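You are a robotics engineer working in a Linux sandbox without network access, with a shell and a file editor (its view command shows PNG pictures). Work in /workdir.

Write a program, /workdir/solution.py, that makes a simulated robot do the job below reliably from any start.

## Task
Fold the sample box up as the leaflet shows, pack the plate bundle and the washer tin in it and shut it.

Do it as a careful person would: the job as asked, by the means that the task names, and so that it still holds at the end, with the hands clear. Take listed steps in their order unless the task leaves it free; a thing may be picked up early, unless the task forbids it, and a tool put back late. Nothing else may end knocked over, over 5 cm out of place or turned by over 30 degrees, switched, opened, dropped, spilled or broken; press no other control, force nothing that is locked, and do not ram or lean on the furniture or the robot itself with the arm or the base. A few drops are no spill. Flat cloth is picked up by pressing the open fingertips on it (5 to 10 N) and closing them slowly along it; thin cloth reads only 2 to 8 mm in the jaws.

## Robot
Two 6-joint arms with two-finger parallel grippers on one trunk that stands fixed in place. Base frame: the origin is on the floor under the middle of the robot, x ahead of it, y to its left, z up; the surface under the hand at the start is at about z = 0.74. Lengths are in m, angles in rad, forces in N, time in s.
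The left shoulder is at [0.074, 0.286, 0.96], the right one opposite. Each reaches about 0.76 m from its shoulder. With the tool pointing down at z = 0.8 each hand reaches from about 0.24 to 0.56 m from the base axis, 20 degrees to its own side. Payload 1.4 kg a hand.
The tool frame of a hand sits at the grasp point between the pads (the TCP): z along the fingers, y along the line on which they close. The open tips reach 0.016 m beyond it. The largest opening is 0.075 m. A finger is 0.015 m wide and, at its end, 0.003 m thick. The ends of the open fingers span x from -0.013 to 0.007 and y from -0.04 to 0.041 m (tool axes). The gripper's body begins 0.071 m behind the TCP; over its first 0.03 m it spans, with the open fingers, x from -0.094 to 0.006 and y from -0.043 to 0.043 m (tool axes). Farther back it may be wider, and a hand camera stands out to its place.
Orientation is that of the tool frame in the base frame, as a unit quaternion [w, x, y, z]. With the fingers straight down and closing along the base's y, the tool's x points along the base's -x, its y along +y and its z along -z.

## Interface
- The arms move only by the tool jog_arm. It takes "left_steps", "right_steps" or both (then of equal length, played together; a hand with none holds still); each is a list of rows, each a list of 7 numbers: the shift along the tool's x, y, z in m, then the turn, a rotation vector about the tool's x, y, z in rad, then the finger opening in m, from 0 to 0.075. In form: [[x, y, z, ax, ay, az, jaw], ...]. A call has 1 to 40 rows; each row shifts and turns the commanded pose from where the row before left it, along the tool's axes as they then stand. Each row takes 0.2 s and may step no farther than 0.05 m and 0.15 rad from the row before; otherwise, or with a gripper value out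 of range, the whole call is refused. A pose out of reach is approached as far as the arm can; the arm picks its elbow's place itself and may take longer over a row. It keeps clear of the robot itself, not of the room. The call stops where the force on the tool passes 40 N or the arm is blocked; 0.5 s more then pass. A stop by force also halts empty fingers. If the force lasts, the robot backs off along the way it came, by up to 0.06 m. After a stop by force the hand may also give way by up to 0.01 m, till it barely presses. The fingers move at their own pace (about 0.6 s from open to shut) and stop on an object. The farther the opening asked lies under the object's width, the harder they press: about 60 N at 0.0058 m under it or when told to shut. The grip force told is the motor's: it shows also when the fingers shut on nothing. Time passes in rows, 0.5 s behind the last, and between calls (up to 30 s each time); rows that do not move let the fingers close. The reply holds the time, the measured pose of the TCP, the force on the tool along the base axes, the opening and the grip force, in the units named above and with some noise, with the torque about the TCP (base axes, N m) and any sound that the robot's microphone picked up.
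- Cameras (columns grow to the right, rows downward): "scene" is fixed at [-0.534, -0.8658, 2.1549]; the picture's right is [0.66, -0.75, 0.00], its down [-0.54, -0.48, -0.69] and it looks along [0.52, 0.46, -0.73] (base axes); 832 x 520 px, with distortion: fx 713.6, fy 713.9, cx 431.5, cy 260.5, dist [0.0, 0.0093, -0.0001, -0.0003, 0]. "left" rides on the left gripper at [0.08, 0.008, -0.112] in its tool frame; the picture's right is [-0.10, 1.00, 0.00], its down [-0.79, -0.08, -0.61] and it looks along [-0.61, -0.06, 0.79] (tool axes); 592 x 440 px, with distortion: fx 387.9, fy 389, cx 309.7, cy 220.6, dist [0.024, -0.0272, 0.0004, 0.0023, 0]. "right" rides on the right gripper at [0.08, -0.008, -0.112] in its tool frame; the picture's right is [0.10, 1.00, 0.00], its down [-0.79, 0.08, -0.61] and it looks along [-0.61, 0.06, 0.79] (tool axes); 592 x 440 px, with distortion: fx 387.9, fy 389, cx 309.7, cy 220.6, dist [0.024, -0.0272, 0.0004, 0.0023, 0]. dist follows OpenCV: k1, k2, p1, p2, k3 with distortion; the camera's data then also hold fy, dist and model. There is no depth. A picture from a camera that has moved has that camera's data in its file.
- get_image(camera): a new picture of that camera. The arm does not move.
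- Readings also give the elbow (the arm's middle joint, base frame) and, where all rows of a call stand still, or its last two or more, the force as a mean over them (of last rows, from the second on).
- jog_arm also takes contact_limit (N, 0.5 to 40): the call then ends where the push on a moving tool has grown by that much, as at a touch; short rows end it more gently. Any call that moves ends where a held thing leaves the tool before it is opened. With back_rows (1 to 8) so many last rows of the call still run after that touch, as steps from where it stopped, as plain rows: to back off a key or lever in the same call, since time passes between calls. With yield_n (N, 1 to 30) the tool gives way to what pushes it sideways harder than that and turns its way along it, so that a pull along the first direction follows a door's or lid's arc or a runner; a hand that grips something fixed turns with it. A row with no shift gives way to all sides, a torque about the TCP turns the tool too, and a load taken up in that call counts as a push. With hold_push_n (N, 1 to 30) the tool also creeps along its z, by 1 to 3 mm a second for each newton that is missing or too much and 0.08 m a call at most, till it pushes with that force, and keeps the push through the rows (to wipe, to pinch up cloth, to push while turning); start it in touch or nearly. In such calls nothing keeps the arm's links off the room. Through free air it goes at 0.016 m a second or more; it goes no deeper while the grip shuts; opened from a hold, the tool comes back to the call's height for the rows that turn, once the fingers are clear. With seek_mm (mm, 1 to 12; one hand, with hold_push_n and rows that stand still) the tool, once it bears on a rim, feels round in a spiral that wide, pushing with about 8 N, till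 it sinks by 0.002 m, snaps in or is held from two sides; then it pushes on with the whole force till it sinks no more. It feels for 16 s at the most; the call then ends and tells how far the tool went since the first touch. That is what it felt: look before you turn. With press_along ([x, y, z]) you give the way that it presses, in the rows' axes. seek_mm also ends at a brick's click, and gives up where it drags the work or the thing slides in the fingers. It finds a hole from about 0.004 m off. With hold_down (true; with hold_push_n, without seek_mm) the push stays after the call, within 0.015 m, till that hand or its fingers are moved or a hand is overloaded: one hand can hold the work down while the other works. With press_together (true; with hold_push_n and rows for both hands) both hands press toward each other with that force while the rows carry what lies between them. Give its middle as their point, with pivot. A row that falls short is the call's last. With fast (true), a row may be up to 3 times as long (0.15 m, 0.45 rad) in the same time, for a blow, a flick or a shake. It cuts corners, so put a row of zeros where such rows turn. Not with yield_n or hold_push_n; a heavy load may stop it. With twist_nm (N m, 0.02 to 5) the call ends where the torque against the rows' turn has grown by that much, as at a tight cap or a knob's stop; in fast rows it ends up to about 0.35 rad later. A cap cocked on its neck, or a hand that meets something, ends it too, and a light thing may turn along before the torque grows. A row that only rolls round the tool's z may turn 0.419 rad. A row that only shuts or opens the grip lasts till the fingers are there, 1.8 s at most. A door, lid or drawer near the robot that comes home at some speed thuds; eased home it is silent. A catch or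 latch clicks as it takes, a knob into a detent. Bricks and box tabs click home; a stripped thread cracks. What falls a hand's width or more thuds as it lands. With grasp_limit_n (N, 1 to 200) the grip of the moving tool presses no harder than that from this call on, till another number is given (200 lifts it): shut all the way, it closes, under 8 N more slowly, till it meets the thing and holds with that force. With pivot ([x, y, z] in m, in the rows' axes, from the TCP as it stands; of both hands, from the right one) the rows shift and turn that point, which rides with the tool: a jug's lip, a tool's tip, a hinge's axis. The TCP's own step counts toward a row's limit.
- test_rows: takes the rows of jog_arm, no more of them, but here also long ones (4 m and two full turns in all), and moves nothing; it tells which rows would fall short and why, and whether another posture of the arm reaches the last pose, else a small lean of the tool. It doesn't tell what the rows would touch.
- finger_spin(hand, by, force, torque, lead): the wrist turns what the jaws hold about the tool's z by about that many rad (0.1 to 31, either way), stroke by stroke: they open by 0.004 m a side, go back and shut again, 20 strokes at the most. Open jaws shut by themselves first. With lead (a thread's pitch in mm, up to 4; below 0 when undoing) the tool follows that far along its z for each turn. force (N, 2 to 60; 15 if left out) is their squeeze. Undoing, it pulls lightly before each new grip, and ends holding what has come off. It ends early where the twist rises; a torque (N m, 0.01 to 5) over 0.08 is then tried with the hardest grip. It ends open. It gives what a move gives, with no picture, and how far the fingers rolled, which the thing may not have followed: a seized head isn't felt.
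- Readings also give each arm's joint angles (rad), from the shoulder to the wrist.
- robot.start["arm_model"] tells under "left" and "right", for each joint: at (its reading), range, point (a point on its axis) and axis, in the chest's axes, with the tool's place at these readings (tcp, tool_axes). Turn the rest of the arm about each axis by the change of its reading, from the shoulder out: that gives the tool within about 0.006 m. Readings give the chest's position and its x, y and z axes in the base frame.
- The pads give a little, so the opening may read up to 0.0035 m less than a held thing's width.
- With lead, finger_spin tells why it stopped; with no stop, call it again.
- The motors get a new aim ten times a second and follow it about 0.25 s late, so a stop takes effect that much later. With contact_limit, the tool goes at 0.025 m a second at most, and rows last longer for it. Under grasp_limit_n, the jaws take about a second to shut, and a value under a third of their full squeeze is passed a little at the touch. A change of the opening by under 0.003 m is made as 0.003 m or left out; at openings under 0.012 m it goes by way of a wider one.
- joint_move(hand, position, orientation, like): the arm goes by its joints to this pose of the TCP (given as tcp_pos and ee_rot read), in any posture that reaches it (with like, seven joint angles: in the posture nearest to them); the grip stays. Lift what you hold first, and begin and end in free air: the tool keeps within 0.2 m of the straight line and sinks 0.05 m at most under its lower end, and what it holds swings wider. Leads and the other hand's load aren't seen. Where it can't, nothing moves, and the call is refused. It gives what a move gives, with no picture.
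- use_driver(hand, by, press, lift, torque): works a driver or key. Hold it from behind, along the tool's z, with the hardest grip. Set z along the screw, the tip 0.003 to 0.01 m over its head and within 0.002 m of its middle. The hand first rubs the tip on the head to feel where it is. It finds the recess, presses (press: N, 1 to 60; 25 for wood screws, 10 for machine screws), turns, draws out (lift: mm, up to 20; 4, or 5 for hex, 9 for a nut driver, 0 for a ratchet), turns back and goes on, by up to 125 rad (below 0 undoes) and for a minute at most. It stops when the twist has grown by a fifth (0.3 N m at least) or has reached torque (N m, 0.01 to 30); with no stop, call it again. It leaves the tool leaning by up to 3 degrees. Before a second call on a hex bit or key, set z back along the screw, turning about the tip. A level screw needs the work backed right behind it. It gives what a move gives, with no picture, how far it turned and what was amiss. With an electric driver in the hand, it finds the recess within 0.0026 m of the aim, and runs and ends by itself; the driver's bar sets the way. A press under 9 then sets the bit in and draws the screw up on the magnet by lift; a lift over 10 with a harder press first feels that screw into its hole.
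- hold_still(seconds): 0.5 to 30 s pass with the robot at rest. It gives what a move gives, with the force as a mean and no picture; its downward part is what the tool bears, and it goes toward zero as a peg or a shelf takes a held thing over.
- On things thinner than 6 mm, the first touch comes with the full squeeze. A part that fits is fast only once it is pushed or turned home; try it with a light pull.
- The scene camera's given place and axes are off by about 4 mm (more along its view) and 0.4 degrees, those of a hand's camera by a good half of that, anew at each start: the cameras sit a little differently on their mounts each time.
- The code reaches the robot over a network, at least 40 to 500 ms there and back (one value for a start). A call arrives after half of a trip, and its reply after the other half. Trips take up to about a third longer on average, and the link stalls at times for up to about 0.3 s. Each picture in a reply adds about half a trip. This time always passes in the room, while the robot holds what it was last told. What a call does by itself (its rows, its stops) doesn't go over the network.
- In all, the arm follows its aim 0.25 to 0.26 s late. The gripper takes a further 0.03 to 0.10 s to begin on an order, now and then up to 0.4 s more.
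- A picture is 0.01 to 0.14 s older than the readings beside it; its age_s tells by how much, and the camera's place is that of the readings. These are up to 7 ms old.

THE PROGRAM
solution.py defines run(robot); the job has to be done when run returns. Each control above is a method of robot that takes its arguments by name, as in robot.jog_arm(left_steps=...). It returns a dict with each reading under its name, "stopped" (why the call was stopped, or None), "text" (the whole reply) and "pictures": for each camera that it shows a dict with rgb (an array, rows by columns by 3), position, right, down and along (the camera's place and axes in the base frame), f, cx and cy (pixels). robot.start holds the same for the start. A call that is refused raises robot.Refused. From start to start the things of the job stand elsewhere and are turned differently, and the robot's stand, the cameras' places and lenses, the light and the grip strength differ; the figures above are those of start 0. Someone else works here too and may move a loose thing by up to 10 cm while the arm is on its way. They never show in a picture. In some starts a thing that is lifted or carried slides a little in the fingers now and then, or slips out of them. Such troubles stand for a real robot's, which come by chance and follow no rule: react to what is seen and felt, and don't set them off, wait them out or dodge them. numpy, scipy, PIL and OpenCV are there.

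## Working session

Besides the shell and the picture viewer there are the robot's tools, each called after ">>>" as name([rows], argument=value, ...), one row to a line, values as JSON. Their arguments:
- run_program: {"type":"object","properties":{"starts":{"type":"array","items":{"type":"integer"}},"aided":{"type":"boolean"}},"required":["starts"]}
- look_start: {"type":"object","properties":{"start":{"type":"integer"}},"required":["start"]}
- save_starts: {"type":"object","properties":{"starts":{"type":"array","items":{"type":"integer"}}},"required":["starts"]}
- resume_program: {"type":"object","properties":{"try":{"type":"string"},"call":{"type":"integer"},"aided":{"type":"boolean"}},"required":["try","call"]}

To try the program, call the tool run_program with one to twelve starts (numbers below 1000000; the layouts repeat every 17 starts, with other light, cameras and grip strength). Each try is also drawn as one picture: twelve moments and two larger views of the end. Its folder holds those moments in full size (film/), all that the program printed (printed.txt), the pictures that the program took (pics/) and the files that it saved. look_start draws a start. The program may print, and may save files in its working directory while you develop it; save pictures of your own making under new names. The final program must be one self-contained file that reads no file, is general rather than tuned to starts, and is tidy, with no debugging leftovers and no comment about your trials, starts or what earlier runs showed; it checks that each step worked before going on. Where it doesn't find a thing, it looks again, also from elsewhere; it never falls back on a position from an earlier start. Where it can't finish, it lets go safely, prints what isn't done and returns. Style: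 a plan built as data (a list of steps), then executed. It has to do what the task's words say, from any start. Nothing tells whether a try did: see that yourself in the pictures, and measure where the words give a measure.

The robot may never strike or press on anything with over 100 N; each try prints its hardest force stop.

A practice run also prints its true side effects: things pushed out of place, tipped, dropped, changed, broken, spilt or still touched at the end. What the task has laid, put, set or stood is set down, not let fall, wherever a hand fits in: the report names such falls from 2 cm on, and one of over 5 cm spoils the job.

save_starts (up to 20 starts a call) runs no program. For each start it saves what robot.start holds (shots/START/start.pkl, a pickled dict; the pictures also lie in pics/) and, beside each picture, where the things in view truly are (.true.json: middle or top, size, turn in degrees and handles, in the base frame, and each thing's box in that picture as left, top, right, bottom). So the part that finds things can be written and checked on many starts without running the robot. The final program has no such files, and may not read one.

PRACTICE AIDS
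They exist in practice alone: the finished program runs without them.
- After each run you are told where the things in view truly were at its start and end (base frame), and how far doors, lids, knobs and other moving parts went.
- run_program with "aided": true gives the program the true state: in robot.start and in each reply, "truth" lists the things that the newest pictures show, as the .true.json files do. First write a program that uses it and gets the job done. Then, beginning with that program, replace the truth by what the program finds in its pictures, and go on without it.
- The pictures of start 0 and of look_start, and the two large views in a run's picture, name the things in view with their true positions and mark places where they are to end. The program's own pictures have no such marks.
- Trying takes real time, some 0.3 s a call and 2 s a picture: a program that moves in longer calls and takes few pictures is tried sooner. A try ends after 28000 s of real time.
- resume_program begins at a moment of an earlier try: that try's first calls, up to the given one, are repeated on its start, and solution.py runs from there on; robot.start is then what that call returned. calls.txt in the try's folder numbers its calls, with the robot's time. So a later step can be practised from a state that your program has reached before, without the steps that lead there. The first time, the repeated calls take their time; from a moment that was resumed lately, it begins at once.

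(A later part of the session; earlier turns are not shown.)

```bash
cd /workdir; cat src/10_job.py
```

```text
# ---------------------------------------------------------------- the work

ROOM_INSIDE = np.array([[-0.07, -0.062], [0.07, 0.076]])
BERTHS = np.array([(1, 0), (-1, 0), (0, 1), (0, -1), (1, 1), (-1, 1), (1, -1), (-1, -1)])


def wrapped(angle, period=2 * np.pi):
    return (angle + period / 2) % period - period / 2


def protrusion(name, place):
    """How far an item at a place in the box's frame stands out of the room that the shut box leaves."""
    points = item_outline(name, on_table(place))[:, :2]
    return max((ROOM_INSIDE[0] - points).max(), (points - ROOM_INSIDE[1]).max())


class Job:
    """Does the steps of a plan, and checks each in the pictures."""

    def __init__(self, robot):
        self.belief, self.room = Belief(robot.start), Room()
        self.rig = Rig(robot, self.belief)
        self.planner = Planner(self.rig, self.room)
        self.eyes = Eyes(self.rig, self.planner)
        self.station = self.zone = self.doubts = self.way_back = None
        self.attempt, self.not_set_down = 0, set()

    # ---- strokes

    def pairs(self, roles, strokes):
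        """Options for Planner.best_of: the hand at the box's 'front' or 'lid' end does each (stroke, the other hand's)."""
        front = 'left' if self.belief.sense > 0 else 'right'
        hands = [front if role == 'front' else OTHER[front] for role in roles]
        return [dict(zip((hand, OTHER[hand]), pair)) for hand in hands for pair in strokes]

    def follow(self, stances, ways):
        """Leads the hands through {hand: keys} in step, staying where the first hand's keys say so."""
        (first, keys), rise = next(iter(ways.items())), 0.0
        stops = [number for number, key in enumerate(keys[:-1], 1) if key.then] + [len(keys)]
        for start, stop in zip([0] + stops, stops):
            self.rig.move({h: [shifted(self.planner.aim(stances[h], key), rise * Z) for key in way[start:stop]] for h, way in ways.items()})
            if keys[stop - 1].then == FEEL:
                rise = np.clip(self.rig.miss(first)[2], -0.004, 0.004)
            elif keys[stop - 1].then:
                self.rig.wait(keys[stop - 1].then)

    def take_places(self, strokes, stances):
        aims = {h: self.planner.aim(stances[h], stroke.keys[0]) for h, stroke in strokes.items()}
        self.planner.travel({**aims, **{h: PARK[h] for h in SIDE if h not in aims}})

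    def choose(self, options):
        """The strokes and stances of the best option, after sliding the box to where one is easy if none is."""
        cost, strokes, stances = self.planner.best_of(options, self.belief.box())
        cost += self.crowding(self.belief.x[:3])
        place = self.better_place(options, cost) if cost > EASY / (1 + self.attempt) else None
        if place is not None:
            self.slide(place)
            cost, strokes, stances = self.planner.best_of(options, self.belief.box())
        if strokes is None:
            raise Failure('the hands find no room for it')
        return strokes, stances

    def prepare(self, strokes, stances):
        self.take_places(strokes, stances)
        for hand in strokes:
            self.eyes.glance(hand)

    def perform(self, strokes, stances):
        """One hand may hold the box first and let go last."""
        holds = {h: stroke for h, stroke in strokes.items() if stroke.leave}
        for hand, hold in holds.items():
            self.follow(stances, {hand: hold.keys})
        self.follow(stances, {h: stroke.keys for h, stroke in strokes.items() if h not in holds})
        for hand, hold in holds.items():
            self.follow(stances, {hand: hold.leave})

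    def fold(self, options, expected):
        """Does the best of the options, after which some creases should have about these angles."""
        chosen = self.choose(options)
        self.prepare(*chosen)
        self.doubts = list(expected)
        self.perform(*chosen)
        self.belief.assume(expected, 0.15)

    # ---- where the box lies

    def outlines(self, places):
        """The box's outline at these places, as balls."""
        return as_balls(apply(self.belief.box(places), box_outline(self.belief.shape)[EDGE_CUT][::2]), 0.002)

    def crowding(self, places):
        outlines = self.outlines(places)
        return HARD * ramp(np.minimum(self.room.gap(outlines), trunk_gap(outlines)), 0.011, 0.002)

    def survey(self):
        """Finds everything, and chooses the station, the place where both hands get at all sides of the box, and the zone
        to be kept free. The more cramped the station is, the wider that is, as the box will have to be shifted about."""
        self.eyes.survey()
        now, sense = self.belief.x[:3], self.belief.sense
        ideal = np.array([np.clip(self.room.edge + 0.125, 0.405, 0.43), 0.09 * sense, now[2] - wrapped(now[2], np.pi)])
        changes = grid(np.arange(-0.12, 0.031, 0.005), np.arange(-0.05, 0.051, 0.01), np.arange(-2, 3) * 0.08)
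        places = ideal + changes
        outlines = self.outlines(places)
        cost = changes ** 2 @ [2500, 1500, 60] + strain(self.room.gap(outlines), 0.03) + self.crowding(places)
        cost += 1.5 * ramp(self.room.item_gap(outlines), 0.05, 0.04) + 5 * self.room.on_brink(places[:, 0] - 0.151, 0.006)
        if cost.min() >= IMPOSSIBLE:
            raise Failure('the table seems to have no room for the blank')
        self.station = places[cost.argmin()]
        way = [self.room.from_blank(self.belief.box(place)) for place in np.linspace(now, self.station, 9)]
        self.zone = np.minimum(np.min(way, 0) - 0.012, way[-1] - max(0.038, 0.03 + ideal[0] - self.station[0]))

    def better_place(self, options, cost):
        """Another place about the station where one of the options is easier than this; None if there is none."""
        changes = grid(np.arange(-2, 6) * 0.0125, np.arange(-2, 3) * 0.04, np.arange(-3, 4) * 0.1)
        places = self.station + changes[np.argsort(changes ** 2 @ [2500, 400, 40])]
        loose = self.room.item_gap(self.outlines(places), [name for name in ITEMS if self.unpacked(name) < 0.02])
        elsewhere = np.array([self.distance_to(place) > 0.012 for place in places])
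        places = places[(self.crowding(places) == 0) & (loose > 0.01) & elsewhere]
        best = min(0.7 * cost, IMPOSSIBLE), None
        for count, place in enumerate([*places[:16], *self.planner.dice.permutation(places[16:])[:90]]):
            best = min(best, (self.planner.best_of(options, self.belief.box(place))[0], place), key=lambda b: b[0])
            if (best[1] is not None and best[0] < EASY * (0.5 + count / 100)) or (count > 50 and cost < IMPOSSIBLE):
                break
        return best[1]

    def distance_to(self, place):
        """How far the box's ends are from where they would be at a place."""
        ends = np.array([[0, -0.1, 0], [0, 0.22, 0]])
        return np.linalg.norm(apply(self.belief.box(place), ends) - apply(self.belief.box(), ends), axis=1).max()

    def next_place(self, place):
        """The end of the next piece of the way to a place; it keeps nearer to the robot if something is in the way."""
        now = self.belief.x[:3]
        goals = now + (place - now) / np.ceil(self.distance_to(place) / 0.085) - np.arange(5)[:, None] * 0.008 * X
        gaps = self.room.gap(self.outlines(now + np.linspace(0, 1, 6)[:, None, None] * (goals - now)))
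        return goals[(gaps[1:].min(0) > min(0.001, gaps[0, 0] - 0.002)).argmax()]

    def ways_to_slide(self, move):
        """The tray is towed if it stands on its base; else both hands drag the card that lies flat."""
        shape, on_base = self.belief.shape, self.belief.lies_on == 'base'
        if self.belief.fixed and on_base:
            return self.pairs(('front', 'lid'), [(towing(shape, move),)])
        spots = grid((-0.05, 0.01) if on_base else (0.138, 0.16), (0.22, 0.17) if on_base else (0.265, 0.24), (0, -0.055, 0.055))
        return self.pairs(('front',), [[dragging(shape, move, (x, y)) for y in ys] for *ys, x in spots])

    def slide(self, place):
        """Slides the box to a place, a piece at a time, as far as the hands can."""
        for near_enough in np.linspace(0.008, 0.016, 6):
            if self.distance_to(place) < near_enough:
                return
            goal, box = self.next_place(place), self.belief.box()
            _, strokes, stances = self.planner.best_of(self.ways_to_slide(inv(box) @ self.belief.box(goal)), box)
            if strokes is None:
                return
            self.prepare(strokes, stances)
            self.doubts = []
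            self.perform(strokes, stances)
            self.belief.place(goal, 0.006, 0.025)
            self.take_stock()

    def bring_to_station(self):
        self.slide(self.station)

    # ---- folding

    def holds(self, spots, shape, force=22):
        return [holding(spot, list(PANELS)[panel_at(np.array(spot))], shape, force) for spot in spots]

    def sides(self):
        """The two sides, the one that stands higher first."""
        return sorted(SIDES, key=self.belief.shape.get, reverse=True)

    def crack_first_side(self):
        """That is the far one, unless the hands have much more room for the near one."""
        def options(name, edge):
            return self.pairs(('front', 'lid'), [prying(self.belief.shape, name, edge, along, 46 + 3 * self.attempt) for along in (0, -0.03)])

        far, near = (self.planner.best_of(options(*order), self.belief.box())[0] for order in (SIDES, SIDES[::-1]))
        name, edge = SIDES[::-1] if far > EASY and near <= far else SIDES
        self.fold(options(name, edge), {name: 14})

    def crack_second_side(self):
        handle, name = self.sides()
        self.hoist(name, [(handle, along, (spot, 0.021)) for along, spot in ((-0.03, 0.03), (-0.03, 0), (0.03, -0.03))], 46)

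    def hoist(self, name, grips, end):
        strokes = [hoisting(self.belief.shape, name, *grip, angle) for angle in np.arange(end + 3 * self.attempt, 33, -4) for grip in grips]
        self.fold(self.pairs(('front', 'lid'), strokes), {name: 16})

    def stand_up(self, rank):
        shape, side, end = self.belief.shape, self.sides()[rank], 140 + 3 * self.attempt
        press = 20 if side == 'far side' else 12
        holds = self.holds(((0.02, 0.06), (-0.02, 0.06), (0, 0.11)), {**shape, side: end})
        self.fold(self.pairs(('front',), [(sweeping(shape, side, -0.03, end, press), hold) for hold in holds]),
                  {side: 82, **{ear: shape[ear] for ear in carried_by([side])[1:]}})

    def tuck(self, ear, holders):
        shape, side, options = self.belief.shape, PANELS[ear].parent, []
        for span in ((13, 115), (35, 115), (13, 85), (60, 115), (13, 62), (90, 115)):
            for role, spot in holders.items():
                options += self.pairs((role,), [(tucking(shape, ear, span, side in self.belief.fixed), *self.holds([spot], shape, 12))])
        self.fold(options, {side: shape[side] - 4, ear: 85})

    def roll(self):
        """Rolls the front wall over the ears, while the other hand sets first one side upright and then the other."""
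        shape = self.belief.shape
        strokes, stances = self.choose(self.pairs(('front',), [(rolling(shape, way), pinching(shape, 'far side', 0.045, 10)) for way in (1, -1)]))
        self.prepare(strokes, stances)
        (hand, stroke), (other, hold) = strokes.items()
        self.doubts, pause = ['wall top', 'far side', 'near side'], stroke.keys[ROLL_PAUSE - 1]
        self.follow(stances, {other: hold.keys})
        self.follow(stances, {hand: stroke.keys[:ROLL_PAUSE]})
        if np.linalg.norm(self.rig.miss(hand)) > 0.022:
            raise Failure('the finger is caught on the wall')
        if self.rig.miss(hand) @ unit(self.rig.aim[hand].force) > (0.012 if rolled_far(shape) else 0.008):
            raise Failure('the wall has slipped off the finger')
        self.belief.assume({name: pause.shape[name] for name in FRONT})
        rest = Stroke(stroke.keys[ROLL_PAUSE - 1:], stances[hand][None], np.zeros(1), tuple(PANELS))
        holds = [pinching(self.belief.shape, 'near side', along, 12) for along in (0.045, 0.06)]
        _, second, second_stances = self.planner.best_of([{hand: rest, other: hold} for hold in holds], self.belief.box())
        if second:
            self.follow(stances, {other: hold.leave})
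            hold, stances = second[other], second_stances
            self.planner.travel({other: self.planner.aim(stances[other], hold.keys[0])})
            self.follow(stances, {other: hold.keys})
        self.follow(stances, {hand: stroke.keys[ROLL_PAUSE:-2]})
        self.squeeze_wall(hand, self.planner.aim(stances[hand], stroke.keys[-2]))
        self.follow(stances, {hand: stroke.keys[-2:]})
        self.follow(stances, {other: hold.leave})
        if self.rig.clicks:
            self.doubts = []
            self.belief.fix(dict.fromkeys(TRAY, 90))

    def squeeze_wall(self, hand, astride):
        """Squeezes the inner wall in, from higher up if its edge jams on the finger. The fingers then hold it lightly,
        while the heel of the hand presses its tabs home."""
        rig = self.rig
        for rise in (0.008, 0.015, 0.022):
            if rig.grip(hand, 0.0, 8, grasp_limit_n=200) < WALL + 0.004:
                break
            rig.grip(hand, rig.opening(hand) + 0.004)
            rig.move({hand: [shifted(astride, rise * Z)._replace(jaw=rig.jaw[hand], step=0.004)]})
        if -0.003 < rig.opening(hand) - WALL < 0.004:
            rig.grip(hand, 0.0, 6, grasp_limit_n=9)
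            press = shifted(astride, (TABLE + 0.056 - apply(astride.pose, HEEL)[2]) * Z)._replace(jaw=0.0, force=-25 * Z, at=HEEL, step=0.005)
            rig.move({hand: [press] * 3})
        rig.grip(hand, 0.02, 5, grasp_limit_n=200)

    def latch(self):
        self.fold(self.pairs(('front',), [(latching(self.belief.shape),)]), {name: 90 for name in FRONT})

    def tilt(self, tops):
        """Tips the tray up to the first of these angles that the hands can do, and sets it down on its base."""
        shape = self.belief.shape
        start = shape['back wall'] * (self.belief.lies_on == 'back wall')
        strokes = [tilting(shape, along, start, max(top, start), draw) for top in tops for draw in (0, 0.05, 0.08) for along in (0.05, 0.03)]
        strokes = [(stroke._replace(costs=stroke.costs + number // 6 * 3),) for number, stroke in enumerate(strokes)]
        chosen = self.choose(self.pairs(('front', 'lid'), strokes))
        self.prepare(*chosen)
        self.doubts, self.belief.rests = [], EITHER_WAY
        self.perform(*chosen)
        self.belief.assume({'back wall': max(shape['back wall'], 0.45 * tops[0])}, 0.15)

    def fold_in(self, name, along, end, press, spots):
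        """Folds a panel of the lid, while the other hand presses the lid onto the table."""
        belief, end = self.belief, end + 3 * self.attempt
        laid = {**belief.shape, 'held': 'back wall', 'lid': 0}
        holds = [rocking(belief.shape, spot, {**laid, name: end}) for spot in spots]
        strokes, stances = self.choose(self.pairs(('lid',), [(sweeping(laid, name, along, end, press), hold) for hold in holds]))
        (hand, stroke), (other, hold) = strokes.items()
        self.prepare({other: hold}, stances)
        self.doubts, belief.rests = [name], ['back wall']
        try:
            self.follow(stances, {other: hold.keys})
            belief.loosen(0.002, 0.015, 0.03)
            self.planner.travel({hand: self.planner.aim(stances[hand], stroke.keys[0])})
            self.eyes.glance(hand)
            self.follow(stances, {hand: stroke.keys})
            belief.assume({name: 0.6 * end}, 0.15)
            self.planner.travel({hand: PARK[hand]})
            self.follow(stances, {other: hold.leave})
        finally:
            belief.rests = EITHER_WAY

    def shut(self):
        """The packed items go with the box from here on. The shut lid has to hide them."""
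        self.room.items.clear()
        self.fold(self.pairs(('lid',), [shutting(self.belief.shape)]), {'back wall': 89, 'lid': 92})
        sights = self.eyes.watch(['lid'], np.zeros(len(PANELS)))
        if any(spot_item(name, sights) is not None for name in ITEMS):
            self.rig.wait(25)
            self.belief.assume({'back wall': 35, 'lid': 15}, 0.15)
            raise Failure('the lid has sprung open')
        self.belief.assume({'flap': 87}, 0.03)

    # ---- the things to pack

    def beside_box(self, place):
        """A place on the table in the box's frame."""
        T = inv(self.belief.box()) @ on_table(place)
        return np.array([T[0, 3], T[1, 3], np.arctan2(T[1, 0], T[0, 0])])

    def gripping(self, hand, name):
        return abs(self.rig.opening(hand) - ITEMS[name].across + 0.001) < 0.006

    def best_carry(self, name, start, goals, height):
        strokes = [(carrying(name, start, goal, turn, height),) for goal in goals
                   for turn in sorted((0, 0.8, -0.8, 1.6, -1.6) if is_round(name) else wrapped(goal[2] - start[2] + np.array([0, np.pi])), key=abs)]
        return self.planner.best_of(self.pairs(('lid', 'front'), strokes), self.belief.box())

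    def nudge(self, name):
        """Drags an item that lies outside the tray a little toward a free spot."""
        now = self.beside_box(self.room.items[name])
        goals = [now + 0.06 * unit((spot - now) * [1, 1, 0]) for spot in self.free_spots(name, (0,))]
        _, strokes, stances = self.planner.best_of(self.pairs(('lid', 'front'), [(nudging(name, now, goal),) for goal in goals]), self.belief.box())
        if strokes and self.unpacked(name) > 0.08:
            self.take_places(strokes, stances)
            self.perform(strokes, stances)

    def pick_up(self, name, goals, height):
        """Takes an item in such a way that it can be set down at one of the goals; gives the stances and the keys left."""
        self.eyes.find_item(name)
        self.room.free_about_items()
        start = self.beside_box(self.room.items[name])
        _, strokes, stances = self.best_carry(name, start, goals, height)
        if strokes is None:
            self.nudge(name)
            raise Failure('no hand could grip the %s where it lay' % name)
        self.take_places(strokes, stances)
        (hand, stroke), = strokes.items()
        seen = self.eyes.spot(name, [self.eyes.sight(hand)], self.room.items[name])
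        change = self.beside_box(self.room.items[name]) - start
        turn = 0.0 if is_round(name) else wrapped(change[2], np.pi)
        if not seen or np.linalg.norm(change[:2]) > 0.025 or abs(turn) > 0.3:
            raise Failure('the %s is not where it was' % name)
        keys = [key._replace(point=key.point + change * [1, 1, 0], tilt=key.tilt + turn * Z) for key in stroke.keys[:4]]
        self.follow(stances, {hand: keys[:3]})
        self.rig.grip(hand, 0.0, 8, grasp_limit_n=60)
        if not self.gripping(hand, name):
            raise Failure('the fingers missed the ' + name)
        self.rig.carrying, self.way_back = hand, (name, [self.planner.aim(stances[hand], key) for key in keys])
        del self.room.items[name]
        self.not_set_down.add(name)
        self.follow(stances, {hand: keys[3:]})
        return stances, stroke.keys[4:]

    def carry(self, name, goals, height):
        stances, keys = self.pick_up(name, goals, height)
        hand = self.rig.carrying
        self.planner.travel({hand: self.planner.aim(stances[hand], keys[0])})
        if height:
            self.eyes.glance(hand)
        if not self.gripping(hand, name):
            raise Failure('the %s has slipped out' % name)
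        self.follow(stances, {hand: keys[:3]})
        self.rig.carrying = None
        self.not_set_down.remove(name)
        self.rig.grip(hand, keys[3].jaw, 5, grasp_limit_n=200)
        self.follow(stances, {hand: keys[3:]})
        self.room.items[name] = np.r_[apply(self.belief.box(), keys[3].point)[:2], 0]
        self.eyes.find_item(name)

    def in_the_way(self, name):
        if name not in self.room.items:
            return 1
        return -self.room.lookup(self.zone, *item_outline(name, on_table(self.room.items[name]))[:, :2].T).min()

    def free_spots(self, name, turns):
        """Some places near an item, out of the blank's way, where it could lie turned by so much."""
        room, (x, y) = self.room, Room.POINTS[:, :2].T
        size, now = np.hypot(ITEMS[name].length, ITEMS[name].across) / 2, room.items[name]
        reach = np.min([np.linalg.norm((Room.POINTS - shoulder(hand))[:, :2], axis=1) for hand in SIDE], 0)
        free = (np.minimum(self.zone, room.from_blank(self.belief.box())).ravel() > size + 0.012) & (np.abs(reach - 0.38) < 0.14)
        balls = as_balls(Room.POINTS, size)[:, None]
        free &= (x > room.edge + size + 0.02) & (room.gap(balls) > 0.025) & (room.item_gap(balls, (name,)) > 0.03)
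        order = np.argsort(np.hypot(x - now[0], y - now[1]) + 1.5 * np.maximum(0.37 - x, 0))
        return [self.beside_box(np.r_[spot, now[2] + turn]) for spot in Room.POINTS[order[free[order]], :2][:320:40] for turn in turns]

    def clear_away(self, name):
        if name in self.room.items:
            self.carry(name, self.free_spots(name, (0, 0.8, -0.8)), 0.0)
        else:
            self.eyes.find_item(name)

    def unpacked(self, name):
        return protrusion(name, self.beside_box(self.room.items[name])) if name in self.room.items else 1

    def berths(self, name):
        """The places for an item in the tray, beside the middle and clear of the other one."""
        def clear(berth):
            outline = item_outline(name, self.belief.box() @ pose(rot(berth[2] * Z), berth * [1, 1, 0]))
            return protrusion(name, berth) < -0.003 and self.room.item_gap(as_balls(outline), (name,)) > 0.005

        return list(filter(clear, np.c_[0.033 * BERTHS + [0, 0.005], np.arctan2(*BERTHS.T[::-1]) + (0 if is_round(name) else np.pi / 2)]))

    def pack(self, name):
        """Sets an item down in the tray; if no hand can do that in one grip, lays it ready for that."""
        def effort(start, goals, height):
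            return self.best_carry(name, start, goals, height)[0]

        self.doubts, berths = [], self.berths(name)
        start = self.beside_box(self.room.items[name]) if name in self.room.items else None
        if start is None or effort(start, berths, CARD) < EASY:
            return self.carry(name, berths, CARD)
        spots = [spot for spot in self.free_spots(name, (0, 0.8, -0.8, 1.6)) if effort(start, [spot], 0.0) < EASY]
        if not spots:
            return self.carry(name, berths, CARD)
        self.carry(name, [min(spots, key=lambda spot: effort(spot, berths, CARD))], 0.0)

    # ---- carrying a plan out

    def take_stock(self):
        """Looks at the box if it was touched since the last look."""
        if self.doubts is not None and self.station is not None:
            self.eyes.look(self.doubts)
        self.doubts = None

    def put_back(self):
        """Sets a carried item down where it was taken."""
        hand, (name, aims) = self.rig.carrying, self.way_back
        if self.gripping(hand, name):
            with suppress(Failure):
                self.planner.travel({hand: aims[3]})
                self.rig.move({hand: [aims[2]._replace(jaw=0.0, force=aims[3].force)]})
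            with suppress(Failure):
                down = apply(self.rig.aim[hand].pose, END)[2] - TABLE
                self.rig.move({hand: [shifted(self.rig.aim[hand]._replace(force=NONE, step=0.005), -down * Z)]})
        self.rig.carrying = None

    def withdraw(self):
        """Lets go, and draws the fingers back along their length."""
        rig = self.rig
        rig.settle()
        if rig.carrying:
            self.put_back()
        for hand in SIDE:
            with suppress(Failure):
                if rig.reading[hand + '_finger_force'] > 3:
                    rig.grip(hand, min(rig.opening(hand) + 0.025, 0.075), grasp_limit_n=200)
                for _ in range(4):
                    aim = rig.aim[hand]
                    if apply(aim.pose, END)[2] < TABLE + 0.08 or self.planner.work_gap(self.planner.resting(hand), self.belief.box()) < 0.025:
                        rig.move({hand: [shifted(aim._replace(step=0.012), 0.03 * unit(0.5 * Z - aim.pose[:3, 2]))]})
        self.doubts = self.doubts or []

    def achieve(self, step, plan):
        """Tries a step till the pictures show it done; the longer that takes, the more of its slack is granted."""
        for attempt in range(step.tries + 1):
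            try:
                self.take_stock()
                if step.shortfall(self) <= step.slack * ramp(attempt, 1, 3):
                    return True
                if attempt < step.tries:
                    for need in plan:
                        if need.title in step.needs and need.shortfall(self) > need.slack:
                            self.achieve(need, plan)
                    self.attempt = self.planner.whim = min(attempt, 2)
                    step.action(self, *step.arguments)
            except Failure as failure:
                print('%s: %s' % (step.title, failure))
                self.withdraw()
        return False


# ---------------------------------------------------------------- the plan

Step = namedtuple('Step', 'title action arguments shortfall slack needs tries can_wait', defaults=(0, (), 6, False))
Step.__doc__ = """What a Job is to do; by how much it is not yet done, and how much of that will do if need be;
the earlier steps that have to hold still; and whether a later step can make up for it."""


def short_of(degrees, *creases):
    return lambda job: degrees - sum(job.belief.shape[name] for name in creases)


def side_short_of(degrees, rank):
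    return lambda job: degrees - job.belief.shape[job.sides()[rank]]


def short_of_packed(name):
    """An item that has fallen into the tray is taken up and set down again, if that can be done."""
    return lambda job: max(job.unpacked(name), 0.005 * (name in job.not_set_down))


def make_plan():
    plan = [Step('find the blank', Job.survey, (), lambda job: job.station is None, tries=2)]
    plan += [Step('move the %s aside' % name, Job.clear_away, (name,), lambda job, name=name: job.in_the_way(name), 0.02, tries=8) for name in ITEMS]
    plan += [Step('slide the blank into reach', Job.bring_to_station, (), lambda job: job.distance_to(job.station) - 0.01, 0.02)]

    for rank, (which, crack) in enumerate((('first', Job.crack_first_side), ('second', Job.crack_second_side))):
        plan += [Step('crack the %s side' % which, crack, (), side_short_of(9, rank), 3, ('stand the first side up',)[:rank], tries=8),
                 Step('stand the %s side up' % which, Job.stand_up, (rank,), side_short_of(72, rank), 8, ('crack the %s side' % which,))]

    back_ears, front_ears = ('far back ear', 'near back ear'), ('far front ear', 'near front ear')
    plan += [Step('turn the %s in' % ear, Job.tuck, (ear, {'front': (0, 0.26), 'lid': (0, -0.11)}), short_of(68, ear), 10,
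                  ('stand the second side up',), tries=3, can_wait=True) for ear in back_ears]
    plan += [Step('turn the %s in' % ear, Job.tuck, (ear, {'front': (0, 0.11)}), short_of(68, ear), 10,
                  ('stand the second side up',)) for ear in front_ears]

    by_a_side = [(side, 0.045, (0, 0.032)) for side in SIDES[::-1]]
    plan += [Step('crack the front wall', Job.hoist, ('front wall', by_a_side, 42), short_of(8, *FRONT), 3),
             Step('roll the front wall over', Job.roll, (), short_of(250, *FRONT), 0,
                  ('turn the far front ear in', 'turn the near front ear in', 'crack the front wall')),
             Step('press its tabs home', Job.latch, (), lambda job: 2 - job.rig.clicks, 0, ('roll the front wall over',))]
    plan += [Step('see that the %s is in' % ear, Job.tuck, (ear, {'front': (0, 0.26), 'lid': (0, -0.02)}), short_of(58, ear)) for ear in back_ears]

    by_the_sides = [(side, 0.035, (0, 0.021)) for side in SIDES[::-1]]
    for wing, side in (('far wing', 'near side'), ('near wing', 'far side')):
        plan += [Step('crack the ' + wing, Job.hoist, (wing, [(side, 0.035, (y, 0.021)) for y in (-0.02, 0.01)], 46), short_of(8, wing), 3)]
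    plan += [Step('crack the flap', Job.hoist, ('flap', by_the_sides, 41), short_of(8, 'flap'), 3),
             Step('fold the back wall up', Job.tilt, ((91, 85, 79),), short_of(28, 'back wall'), 5)]

    def wing_steps(title):
        return [Step(title % wing, Job.fold_in, (wing, 0.01 + 0.01 * s, 155, 11, ((0, 0.138), (0.02 * s, 0.145), (0.02 * s, 0.17))),
                     short_of(91, wing), 3, ('crack the ' + wing,)) for wing, s in (('far wing', 1), ('near wing', -1))]

    plan += wing_steps('fold the %s in')
    plan += [Step('fold the flap in', Job.fold_in, ('flap', -0.035, 102, 0, ((0, 0.16), (0, 0.14))), short_of(52, 'flap'), 10, ('crack the flap',))]
    plan += wing_steps('see that the %s is in')
    plan += [Step('set the tray down', Job.tilt, ((0,),), lambda job: job.belief.lies_on != 'base')]

    plan += [Step('pack the ' + name, Job.pack, (name,), short_of_packed(name), 0.016, tries=10) for name in ITEMS]
    return plan + [Step('shut the lid', Job.shut, (), short_of(176, 'back wall', 'lid'), 2)]


def execute(job, plan):
    """Does the steps in turn; gives those that are not done."""
    for number, step in enumerate(plan):
        if not job.achieve(step, plan) and not step.can_wait:
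            return plan[number:]
    return []


def run(robot):
    job = Job(robot)
    left_undone = execute(job, make_plan())
    with suppress(Failure):
        job.planner.travel(PARK)
    print('Not done: ' + '; '.join(step.title for step in left_undone) if left_undone else 'The box is folded, packed and shut.')
```

```bash
cd /workdir; cat src/06_rig.py src/07_plan.py
```

```text
# ---------------------------------------------------------------- moving the arms

MOST_LEAD = 0.1, 0.29
Aim = namedtuple('Aim', 'pose jaw force at step', defaults=(NONE, END, 0.02))


def tips_at(R, point, across=0.0):
    """The tool pose that puts the finger ends (or the point that far across them) there."""
    return pose(R, point - R @ END - R[..., 1] * np.asarray(across)[..., None])


def shifted(aim, shift):
    return aim._replace(pose=pose(p=shift) @ aim.pose)


def blend(A, B, share):
    """Poses between A and B; the finger ends go straight."""
    R = A[:3, :3] @ rot(share[:, None] * rotvec(A[:3, :3].T @ B[:3, :3]))
    a, b = apply(A, END), apply(B, END)
    return tips_at(R, a + share[:, None] * (b - a))


def lead(hand, q, force, at):
    """How far the joints must be asked beyond their places for a point of the tool to exert a force, and what share
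    of the force they can be asked for."""
    frames = chain(hand, q)
    point = frames[6][..., :3, 3] + (frames[6][..., :3, :3] @ at[..., None])[..., 0]
    extra = torques(frames, point, force) * (1 / STIFFNESS + FLEX)
    change = fk(hand, q + extra) - frames[6]
    far, turned = np.linalg.norm(change[..., :3, 3], axis=-1), np.linalg.norm(change[..., :3, :3], axis=(-1, -2)) / np.sqrt(2)
    share = 1 / np.maximum(1, np.maximum(far / MOST_LEAD[0], turned / MOST_LEAD[1]))
    return extra * share[..., None], share


def joint_paths(ways):
    """Postures, a row apart, that lead each hand of {hand: [postures]} through its own, all ending together."""
    marks = {h: np.r_[0, np.cumsum(np.abs(np.diff(qs, axis=0) * [1.4, 1.4, 1.4, 1, 1, 1]).max(1) + 1e-6)] for h, qs in ways.items()}
    share = np.linspace(0, 1, 2 + int(max(m[-1] for m in marks.values()) / 0.12))
    return {h: np.stack([np.interp(share * marks[h][-1], marks[h], q) for q in np.transpose(qs)], 1) for h, qs in ways.items()}


class Rig:
    """Moves the soft arms to true poses: it asks for as much more as friction and the wanted force take up."""

    def __init__(self, robot, belief):
        self.robot, self.belief, self.reading, self.carrying, self.clicks = robot, belief, robot.start, None, 0
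        self.jaw = {h: min(0.075, self.opening(h)) for h in SIDE}
        self.sent, self.q, self.lag, self.aim = {}, {}, {}, {}
        self.settle()

    def call(self, control, **arguments):
        self.reading = getattr(self.robot, control)(**arguments)
        self.clicks += sum(line.count('click') for line in self.reading['text'].split('\n') if line.startswith('heard'))

    def opening(self, hand):
        return self.reading[hand + '_grip_width']

    def joints(self, hand):
        return ik(hand, read_pose(self.reading, hand))[0]

    def tool(self, hand):
        load = STIFFNESS * (ik(hand, self.sent[hand])[0] - self.joints(hand))
        return self.belief.tool(hand, self.joints(hand) - FLEX * load)

    def miss(self, hand):
        """How far the working finger's end is from where it is meant to be."""
        aim = self.aim[hand]
        return apply(self.tool(hand), aim.at) - apply(aim.pose, aim.at)

    def anchor(self, hand):
        """Makes the commanded pose that of the readings."""
        T = self.sent[hand] = read_pose(self.reading, hand)
        x, y, z, w = Rotation.from_matrix(T[:3, :3]).as_quat()
        with suppress(self.robot.Refused):
            self.call('joint_move', hand=hand, position=T[:3, 3].tolist(), orientation=[w, x, y, z])

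    def settle(self):
        """Takes the arms as they stand."""
        for h in SIDE:
            self.anchor(h)
            self.q[h], self.lag[h] = ik(h, self.sent[h])[0], np.zeros(6)
            self.aim[h] = Aim(self.belief.tool(h, self.q[h]), self.jaw[h])

    def commands(self, hand, qs, loads):
        out = []
        for q, extra in zip(qs, lead(hand, qs, loads[:, :3], loads[:, 3:])[0]):
            self.lag[hand] = np.clip(self.lag[hand] + 4 * (q - self.q[hand]), -DEAD_BAND, DEAD_BAND)
            self.q[hand] = q
            out.append(np.clip(q + extra + self.lag[hand], LIMITS[:, 0] + 0.01, LIMITS[:, 1] - 0.01))
        return fk(hand, np.array(out))

    def rows(self, goals):
        """Splits {hand: [(pose, opening)]} into rows: the goal's number, {hand: row} and {hand: pose after it}."""
        at = {h: self.sent[h] for h in goals}
        for number, goal in enumerate(zip(*goals.values())):
            steps = [as_vector(inv(at[h]) @ T) for h, (T, _) in zip(goals, goal)]
            count = 1 + int(max(max(np.linalg.norm(s[:3]) / 0.045, np.linalg.norm(s[3:]) / 0.14) for s in steps))
            for poses in zip(*(blend(at[h], T, np.arange(1, count + 1) / count) for h, (T, _) in zip(goals, goal))):
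                row = {h: as_vector(inv(at[h]) @ T).tolist() + [float(jaw)] for h, T, (_, jaw) in zip(goals, poses, goal)}
                at = dict(zip(goals, poses))
                yield number, row, at

    def send(self, goals, **options):
        """Commands {hand: [(pose, opening)]}. A stop because card left a grip drops the push of both hands;
        that is taken up again."""
        rows = list(self.rows(goals))
        for first in range(0, len(rows), 40):
            part = rows[first:first + 40]
            self.call('jog_arm', **{h + '_steps': [row[h] for _, row, _ in part] for h in goals}, **options)
            why = self.reading['stopped'] or ('out of reach' if 'out of reach' in self.reading['text'] else None)
            stop_row = re.search(r'in row (\d+)', why or '')
            number, row, at = part[min(int(stop_row.group(1)), len(part)) - 1 if stop_row else -1]
            for h in goals:
                self.sent[h], self.jaw[h] = at[h], row[h][6]
            if why and 'left the tool' in why and not self.carrying:
                pushes = {h: [(self.sent[h], self.jaw[h])] * 2 for h in SIDE}
                for h in SIDE:
                    self.anchor(h)
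                self.send(pushes)
                return self.send({h: goal[number:] for h, goal in goals.items()}, **options)
            if why:
                self.settle()
                raise Failure('an arm was stopped: ' + why)

    def move(self, ways, **options):
        """Leads the hands through {hand: [aims]} in straight lines, in step with each other."""
        poses, jaws, loads = ({h: [] for h in ways} for _ in range(3))
        at = dict(self.aim)
        for aims in zip(*ways.values()):
            count = np.ceil(max(max(np.linalg.norm(apply(aim.pose, END) - apply(at[h].pose, END)) / aim.step,
                                    np.linalg.norm(as_vector(inv(at[h].pose) @ aim.pose)[3:]) / 0.12,
                                    np.linalg.norm(aim.force - at[h].force) / 3, 1) for h, aim in zip(ways, aims)))
            share = np.arange(1, count + 1) / count
            for h, aim in zip(ways, aims):
                now, at[h] = at[h], aim
                poses[h] += list(blend(now.pose, aim.pose, share))
                jaws[h] += list(now.jaw + share * (aim.jaw - now.jaw))
                loads[h] += list(np.linspace(np.r_[now.force, now.at], np.r_[aim.force, aim.at], len(share) + 1)[1:])
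        postures = {h: self.belief.joints(h, np.array(poses[h])) for h in ways}
        if min(margin.min() for _, margin in postures.values()) < 0:
            raise Failure('a hand cannot reach')
        self.aim = at
        self.send({h: list(zip(self.commands(h, postures[h][0], np.array(loads[h])), jaws[h])) for h in ways}, **options)

    def swing(self, paths, aims):
        """Leads the hands by their joints along {hand: postures} to {hand: aim}."""
        self.aim = {**self.aim, **aims}
        self.send({h: [(T, aims[h].jaw) for T in self.commands(h, qs[1:], np.zeros((len(qs) - 1, 6)))] for h, qs in paths.items()})

    def grip(self, hand, jaw, rows=4, **options):
        """Opens or shuts the fingers where they stand."""
        self.aim[hand] = self.aim[hand]._replace(jaw=jaw)
        self.send({hand: [(self.sent[hand], jaw)] * rows}, **options)
        return self.opening(hand)

    def wait(self, seconds):
        self.call('hold_still', seconds=seconds)


# ---------------------------------------------------------------- the table and what stands on it

class Room:
    """A map of the table: its near edge, the low things on it and the tall ones at the back, which lean away.
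    The room beside the robot isn't seen; it counts as taken up to the shoulders' height."""

    CELL = 0.005
    XS, YS = np.arange(0.05, 0.95, CELL), np.arange(-0.8, 0.8, CELL)
    POINTS = grid(XS, YS, [TABLE])

    def __init__(self):
        self.edge, self.items = 0.33, {}
        self.tall = self.distances(self.POINTS[:, 0].reshape(len(self.XS), -1) > 0.45)
        self.low = np.ones_like(self.tall)

    def distances(self, taken):
        return distance_transform_edt(~taken) * self.CELL if taken.any() else np.ones(taken.shape)

    def from_blank(self, box):
        return self.distances((panel_at(apply(inv(box), self.POINTS)) >= 0).reshape(len(self.XS), -1))

    def draw(self, sights, box):
        """Makes the map from pictures: a spot is free if one of them shows wood there."""
        def cells(values):
            return np.reshape(values, (len(self.XS), -1))

        def cleaned(mask, size):
            return cv2.morphologyEx(mask.astype(np.uint8), cv2.MORPH_OPEN, np.ones((size, size), np.uint8)) > 0

        plain, seen = (np.array([pick(layer(s), s.pixels(self.POINTS)) for s in sights]) for layer in (lambda s: s.layers['plain'], lambda s: s.free))
        wood = cleaned(cells(plain.min(0) < -0.5), 3)
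        rows = wood[:, wood.sum(0) > 20]
        self.edge = np.percentile(self.XS[rows.argmax(0)], 15)
        free = wood | (self.from_blank(box) < 0.015) | (self.XS < self.edge + 0.02)[:, None]
        taken = cleaned(~free & ~self.about_items(), 5)
        white = cells(np.maximum(plain, 0).sum(0) > 0.6 * seen.sum(0))
        self.tall = self.distances(np.maximum.accumulate(cleaned(taken & white, 7), 0))
        self.low = self.distances(taken)

    def about_items(self):
        gaps = [block_gaps(as_balls(self.POINTS), *self.item_block(name)) for name in self.items]
        return (np.min(gaps + [np.ones(len(self.POINTS))], 0) < 0.02).reshape(self.low.shape)

    def free_about_items(self):
        self.low = self.distances((self.low == 0) & ~self.about_items())

    def on_brink(self, x, margin=0.0):
        """Whether a finger that lands there, to go for the card's edge, might catch on the table's instead."""
        return np.abs(x - self.edge + 0.0055) < 0.0125 + margin

    def item_block(self, name):
        return on_table(self.items[name]) @ pose(p=0.008 * Z), np.array([ITEMS[name].length / 2, ITEMS[name].across / 2, 0.008])

    def lookup(self, field, x, y):
        return pick(field, np.stack([y - self.YS[0], x - self.XS[0]], -1) / self.CELL)

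    def gap(self, balls):
        """The least distance of some balls from what stands on the table for good, and from the room beside the robot."""
        x, y, height, radius = np.moveaxis(balls - [0, 0, TABLE, 0], -1, 0)
        tall = np.maximum(0.9 * self.lookup(self.tall, x - 0.45 * height, y), height - 0.28)
        low = np.maximum(self.lookup(self.low, x, y), height - 0.045)
        beside = np.max([x - self.edge, 0.49 - np.abs(y), height - 0.225], 0)
        return (np.min([tall, low, beside], 0) - radius).min(-1)

    def item_gap(self, balls, but=()):
        gaps = [block_gaps(balls, *self.item_block(name)).min(-1) for name in self.items if name not in but]
        return np.min(gaps, 0) if gaps else np.ones(balls.shape[:-2])


# ---------------------------------------------------------------- choosing how to hold the hands, and how to get there

Key = namedtuple('Key', 'point jaw force finger tilt shape step then', defaults=(NONE, NONE, NONE, None, 0.02, 0))
Key.__doc__ = """A moment of a stroke, in the box's frame: where the finger on the side `finger` ends (or the middle between
both), the force exerted, a turn added to the hand's stance, the box's shape by then, the length of a row on the way there,
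and how many seconds to stay (or FEEL: to take the height felt there as the table's)."""
FEEL = -1
Stroke = namedtuple('Stroke', 'keys stances costs touches leave', defaults=((), ()))
Stroke.__doc__ = """Keys, the stances to choose from with their costs, what the fingers may touch, and the keys to let go with."""

GAZE = unit([-0.45, 0, 0.9])
PARK = {h: Aim(tips_at(frame(0.2 * X - Z, -X - 0.6 * SIDE[h] * Y), np.array([0.34, 0.48 * SIDE[h], 1.0])), 0.075) for h in SIDE}
EASY, HARD, IMPOSSIBLE = 12, 18, 100


def key_across(stance, key):
    return key.jaw / 2 * np.sign(stance[..., 1] @ key.finger)


def key_pose(box, stance, key):
    R = rot(key.tilt) @ stance
    lowest_corner = np.maximum(0.008 * R[..., 2:, 0], -0.002 * R[..., 2:, 0])
    return box @ tips_at(R, key.point + lowest_corner * Z, key_across(stance, key)) * [1, np.linalg.det(box), 1, 1]


def strain(gap, wanted):
    return 3 * np.maximum(0, 1 - gap / wanted) ** 2 + IMPOSSIBLE * (gap < 0)


def crossing(shapes, other_shapes):
    """The cost of two arms passing through these shapes in step."""
    gap = min(ball_gap(shapes, other_shapes).min(), ball_gap(shapes[1:] + shapes[:-1], other_shapes[1:] + other_shapes[:-1]).min() / 2) - 0.004
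    return strain(gap, 0.026) + 2 * strain(gap, 0.009)


class Planner:
    """Knows what stands in the arms' way. With a whim it also chooses what is not quite the best, to try something new."""

    def __init__(self, rig, room):
        self.rig, self.belief, self.room = rig, rig.belief, room
        self.whim, self.dice = 0.0, np.random.default_rng(0)

    def room_gap(self, balls):
        return np.minimum(self.room.gap(balls), trunk_gap(balls) - 0.008)

    def work_gap(self, balls, box, shape=None, touches=()):
        """The gap to table, box and items; the finger ends may touch, and whole fingers the things named."""
        index, count = np.arange(balls.shape[-2]), len(FINGER)
        ends = (index < 2 * count) & (FINGER[index % count, 2] > -0.004) & bool(touches)
        gap = np.minimum((balls[..., ~ends, 2] - balls[..., ~ends, 3] - TABLE).min(-1), self.room.item_gap(balls, touches))
        lowest = (balls[..., 2] - balls[..., 3]).reshape(-1, len(index)).min(0)
        for name, (T, half) in zip(PANELS, panel_blocks(box, shape or self.belief.shape)):
            used = ~(index < 2 * count if name in touches else ends) & (lowest < T[2, 3] + np.abs(T[2, :3]) @ half + 0.03)
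            if used.any():
                gap = np.minimum(gap, block_gaps(balls[..., used, :], T, half).min(-1))
        return gap

    def free_gap(self, balls):
        gaps = [self.work_gap(balls, self.belief.box(), {**self.belief.shape, 'held': name}) for name in self.belief.rests]
        return np.min([self.room_gap(balls)] + gaps, 0)

    def resting(self, hand):
        return self.belief.body(hand, self.rig.q[hand], self.rig.aim[hand].jaw)

    def shapes(self, hand, q, jaw, commanded=None):
        """An arm's true shape, and the one that the robot keeps the other arm out of."""
        return self.belief.body(hand, q, jaw), arm_balls(hand, q if commanded is None else commanded, jaw, GUARDED_FOREARM)

    def swing_gap(self, stroke, box):
        """How near the parts of the box that rise in a stroke come to the trunk and the room."""
        outlines = np.array([box_outline(key.shape or self.belief.shape)[EDGE_CUT][::2] for key in stroke.keys])
        points = np.linspace(outlines[:-1], outlines[1:], 4).reshape(-1, 3)
        balls = as_balls(apply(box, np.vstack([Z, points[points[:, 2] > 0.05]])), 0.004)
        return min(trunk_gap(balls), self.room.gap(balls))

    def rate(self, hand, stroke, box, keep=40):
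        """The best stances for a stroke, their costs, and the arm's shape at each key, as it is and as it is commanded."""
        poses = np.stack([key_pose(box, stroke.stances, key) for key in stroke.keys], 1)
        q, margin = self.belief.joints(hand, poses)
        extra, share = lead(hand, q, np.array([box[:3, :3] @ key.force for key in stroke.keys]), END)
        asked = q + extra
        spare = np.minimum(asked - LIMITS[:, 0], LIMITS[:, 1] - asked).min(-1)
        cost = stroke.costs + 8 * (1 - share.min(1)) ** 2 + strain(np.minimum(margin, spare + 0.1).min(1) - 0.04, 0.2)
        cost += IMPOSSIBLE * any(key.force[2] < -8 and apply(box, key.point)[0] < self.room.edge + 0.008 for key in stroke.keys)
        cost += HARD * any(key.then == FEEL and self.room.on_brink(apply(box, key.point)[0]) for key in stroke.keys)
        cost += self.whim * self.dice.random(len(cost))
        fit = np.argsort(cost)[:5 * keep]
        room, work, shapes = 1.0, 1.0, []
        for i, key in enumerate(stroke.keys):
            balls, ahead = arm_balls(hand, ik(hand, poses[fit, i])[0], key.jaw), arm_balls(hand, asked[fit, i], key.jaw, GUARDED_FOREARM)
            room = np.minimum(room, np.minimum(self.room_gap(balls), trunk_gap(ahead) - 0.006))
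            work = np.minimum(work, self.work_gap(balls, box, key.shape, stroke.touches))
            shapes.append(np.concatenate([balls, ahead], 1).astype(np.float32))
        cost = cost[fit] + strain(room, 0.025) + strain(work, 0.008)
        best = np.argsort(cost)[:keep]
        return stroke.stances[fit[best]], cost[best], np.stack(shapes, 1)[best]

    def choose(self, strokes, box, worst=IMPOSSIBLE):
        """The cost and the stances of {hand: stroke}. A second hand stays at its last key if it is one that lets go later;
        else both go in step."""
        (hand, stroke), *rest = strokes.items()
        stances, costs, shapes = self.rate(hand, stroke, box)
        costs += strain(self.swing_gap(stroke, box), 0.01)
        if not rest or costs.min() >= worst:
            return costs.min(), {hand: stances[costs.argmin()]}
        others, other_costs, other_shapes = self.rate(*rest[0], box, 80)
        if rest[0][1].leave:
            count = len(stroke.keys)
            shapes, other_shapes = shapes[:, [0, -1, *range(count)]], other_shapes[:, [0, 0] + [-1] * count]
        bounds = costs[:, None] + other_costs + strain(ball_gap(shapes[:, None, ::4, ::7], other_shapes[:, ::4, ::7]).min(-1) - 0.004, 0.026)
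        best = worst, None
        for i, j in zip(*np.unravel_index(np.argsort(bounds, None)[:200], bounds.shape)):
            if bounds[i, j] < best[0]:
                cost = costs[i] + other_costs[j] + crossing(shapes[i], other_shapes[j])
                best = min(best, (cost, {hand: stances[i], OTHER[hand]: others[j]}), key=lambda b: b[0])
        return best

    def best_of(self, options, box):
        """The cost, the strokes and the stances of the best of [{hand: stroke}]."""
        best = IMPOSSIBLE, None, None
        for strokes in options:
            cost, stances = self.choose(strokes, box, best[0])
            if cost < best[0]:
                best = cost, strokes, stances
            if best[0] < 0.4:
                break
        return best

    def aim(self, stance, key):
        box = self.belief.box()
        force = box[:3, :3] @ key.force
        if key.point[2] < 0.004 and apply(box, key.point)[0] < self.room.edge + 0.004:
            force = force * [1, 1, 0]
        return Aim(key_pose(box, stance, key), key.jaw, force, END + self.belief.sense * key_across(stance, key) * Y, key.step)

    def viewpoints(self, hand, target, views, jaw, other):
        """The poses from which a hand's camera looks at a point, for views as in CALIBRATIONS, their postures and costs."""
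        azimuths, distances, leans, cants = views.T[..., None]
        R = frame(-Z + 0 * leans, rot(azimuths * SIDE[hand] * Z) @ X) @ rot(leans * Y) @ rot(cants * SIDE[hand] * X)
        T = pose(R, target - distances * (R @ GAZE) - R @ self.belief.lens(hand)[:3, 3])
        q, margin = self.belief.joints(hand, T)
        balls = arm_balls(hand, ik(hand, T)[0], jaw)
        cost = strain(margin - 0.05, 0.2) + strain(self.free_gap(balls) - 0.015, 0.03)
        if other:
            cost += strain(ball_gap(balls, arm_balls(OTHER[hand], ik(OTHER[hand], other.pose)[0], other.jaw)) - 0.02, 0.06)
        return T, q, cost

    def viewpoint(self, hand, target, view, other):
        """A free aim close to that of a view."""
        changes = grid(np.arange(-4, 5) * 0.25, [0, 0.04, 0.08, 0.13], [-0.15, 0, 0.15, 0.3], [0])
        T, _, cost = self.viewpoints(hand, target, changes + view, 0.075, other)
        cost += changes ** 2 @ [1, 40, 6, 0]
        return Aim(T[cost.argmin()], 0.075) if cost.min() < IMPOSSIBLE else PARK[hand]

    def slack(self, hand, paths, jaw, other):
        """By how much each path is clearer than it has to be; toward its ends it need be no clearer than they are."""
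        shapes = self.shapes(hand, paths, max(jaw, self.rig.aim[hand].jaw))
        apart = np.minimum(*map(ball_gap, shapes, other))
        gaps = np.min([self.free_gap(shapes[0]), apart, 3 * apart - 0.024], 0)
        share, wanted = np.linspace(0, 1, gaps.shape[-1]), 0.045 if self.rig.carrying == hand else 0.025
        ends = np.minimum(wanted, gaps[..., [0, -1]] - 0.2 * np.abs(gaps[..., [0, -1]])) - wanted
        return (gaps - wanted + 0.002 - ends[..., :1] * ramp(share, 0.25, 0) - ends[..., 1:] * ramp(share, 0.75, 1)).min(-1)

    def route(self, hand, goal, jaw):
        """Postures that lead clear of everything to the goal, straight or by way of one between; None if there are none."""
        rig, start, share = self.rig, self.rig.q[hand], np.linspace(0, 1, 25)[:, None]
        other = self.shapes(OTHER[hand], rig.q[OTHER[hand]], rig.jaw[OTHER[hand]], ik(OTHER[hand], rig.sent[OTHER[hand]])[0])
        if min(map(ball_gap, self.shapes(hand, goal, jaw), other)) < 0.003:
            return None
        if self.slack(hand, start + share * (goal - start), jaw, other) > 0:
            return [start, goal]
        best = -0.012, None
        for spread in (0.15, 0.25, 0.35, 0.5, 0.7):
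            vias = (start + goal) / 2 + spread * (self.dice.normal(size=(30, 6)) * [0.7, 0.7, 0.7, 1, 0.7, 0.7] + [0, -1, 0, 0, 0, 0])
            vias = np.clip(vias, LIMITS[:, 0] + 0.15, LIMITS[:, 1] - 0.15)
            vias = vias[ik(hand, fk(hand, vias))[1] > 0.1, None]
            slack = self.slack(hand, start + ramp(share, 0, 0.5) * (vias - start) + ramp(share, 0.5, 1) * (goal - vias), jaw, other)
            best = max(best, (slack.max(), [start, vias[slack.argmax(), 0], goal]), key=lambda b: b[0])
            if best[0] > 0:
                break
        return best[1]

    def travel(self, aims):
        """Brings the hands to {hand: aim}: together if the straight ways are free, else one after the other."""
        rig, legs = self.rig, list(aims.items())
        if len(aims) == 2:
            paths = joint_paths({h: [rig.q[h], self.belief.joints(h, aim.pose)[0]] for h, aim in legs})
            if all(self.slack(h, paths[h], aim.jaw, self.shapes(OTHER[h], paths[OTHER[h]], 0.075)) > 0 for h, aim in legs):
                return rig.swing(paths, aims)
        aside = OTHER[legs[0][0]]
        for order in (legs, legs[::-1], [(aside, PARK[aside])] + legs):
            for hand, aim in order:
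                if rig.aim[hand] is not aim:
                    postures = self.route(hand, self.belief.joints(hand, aim.pose)[0], aim.jaw)
                    if postures is None:
                        break
                    rig.swing(joint_paths({hand: postures}), {hand: aim})
            else:
                return
        raise Failure('a hand finds no free way')
```

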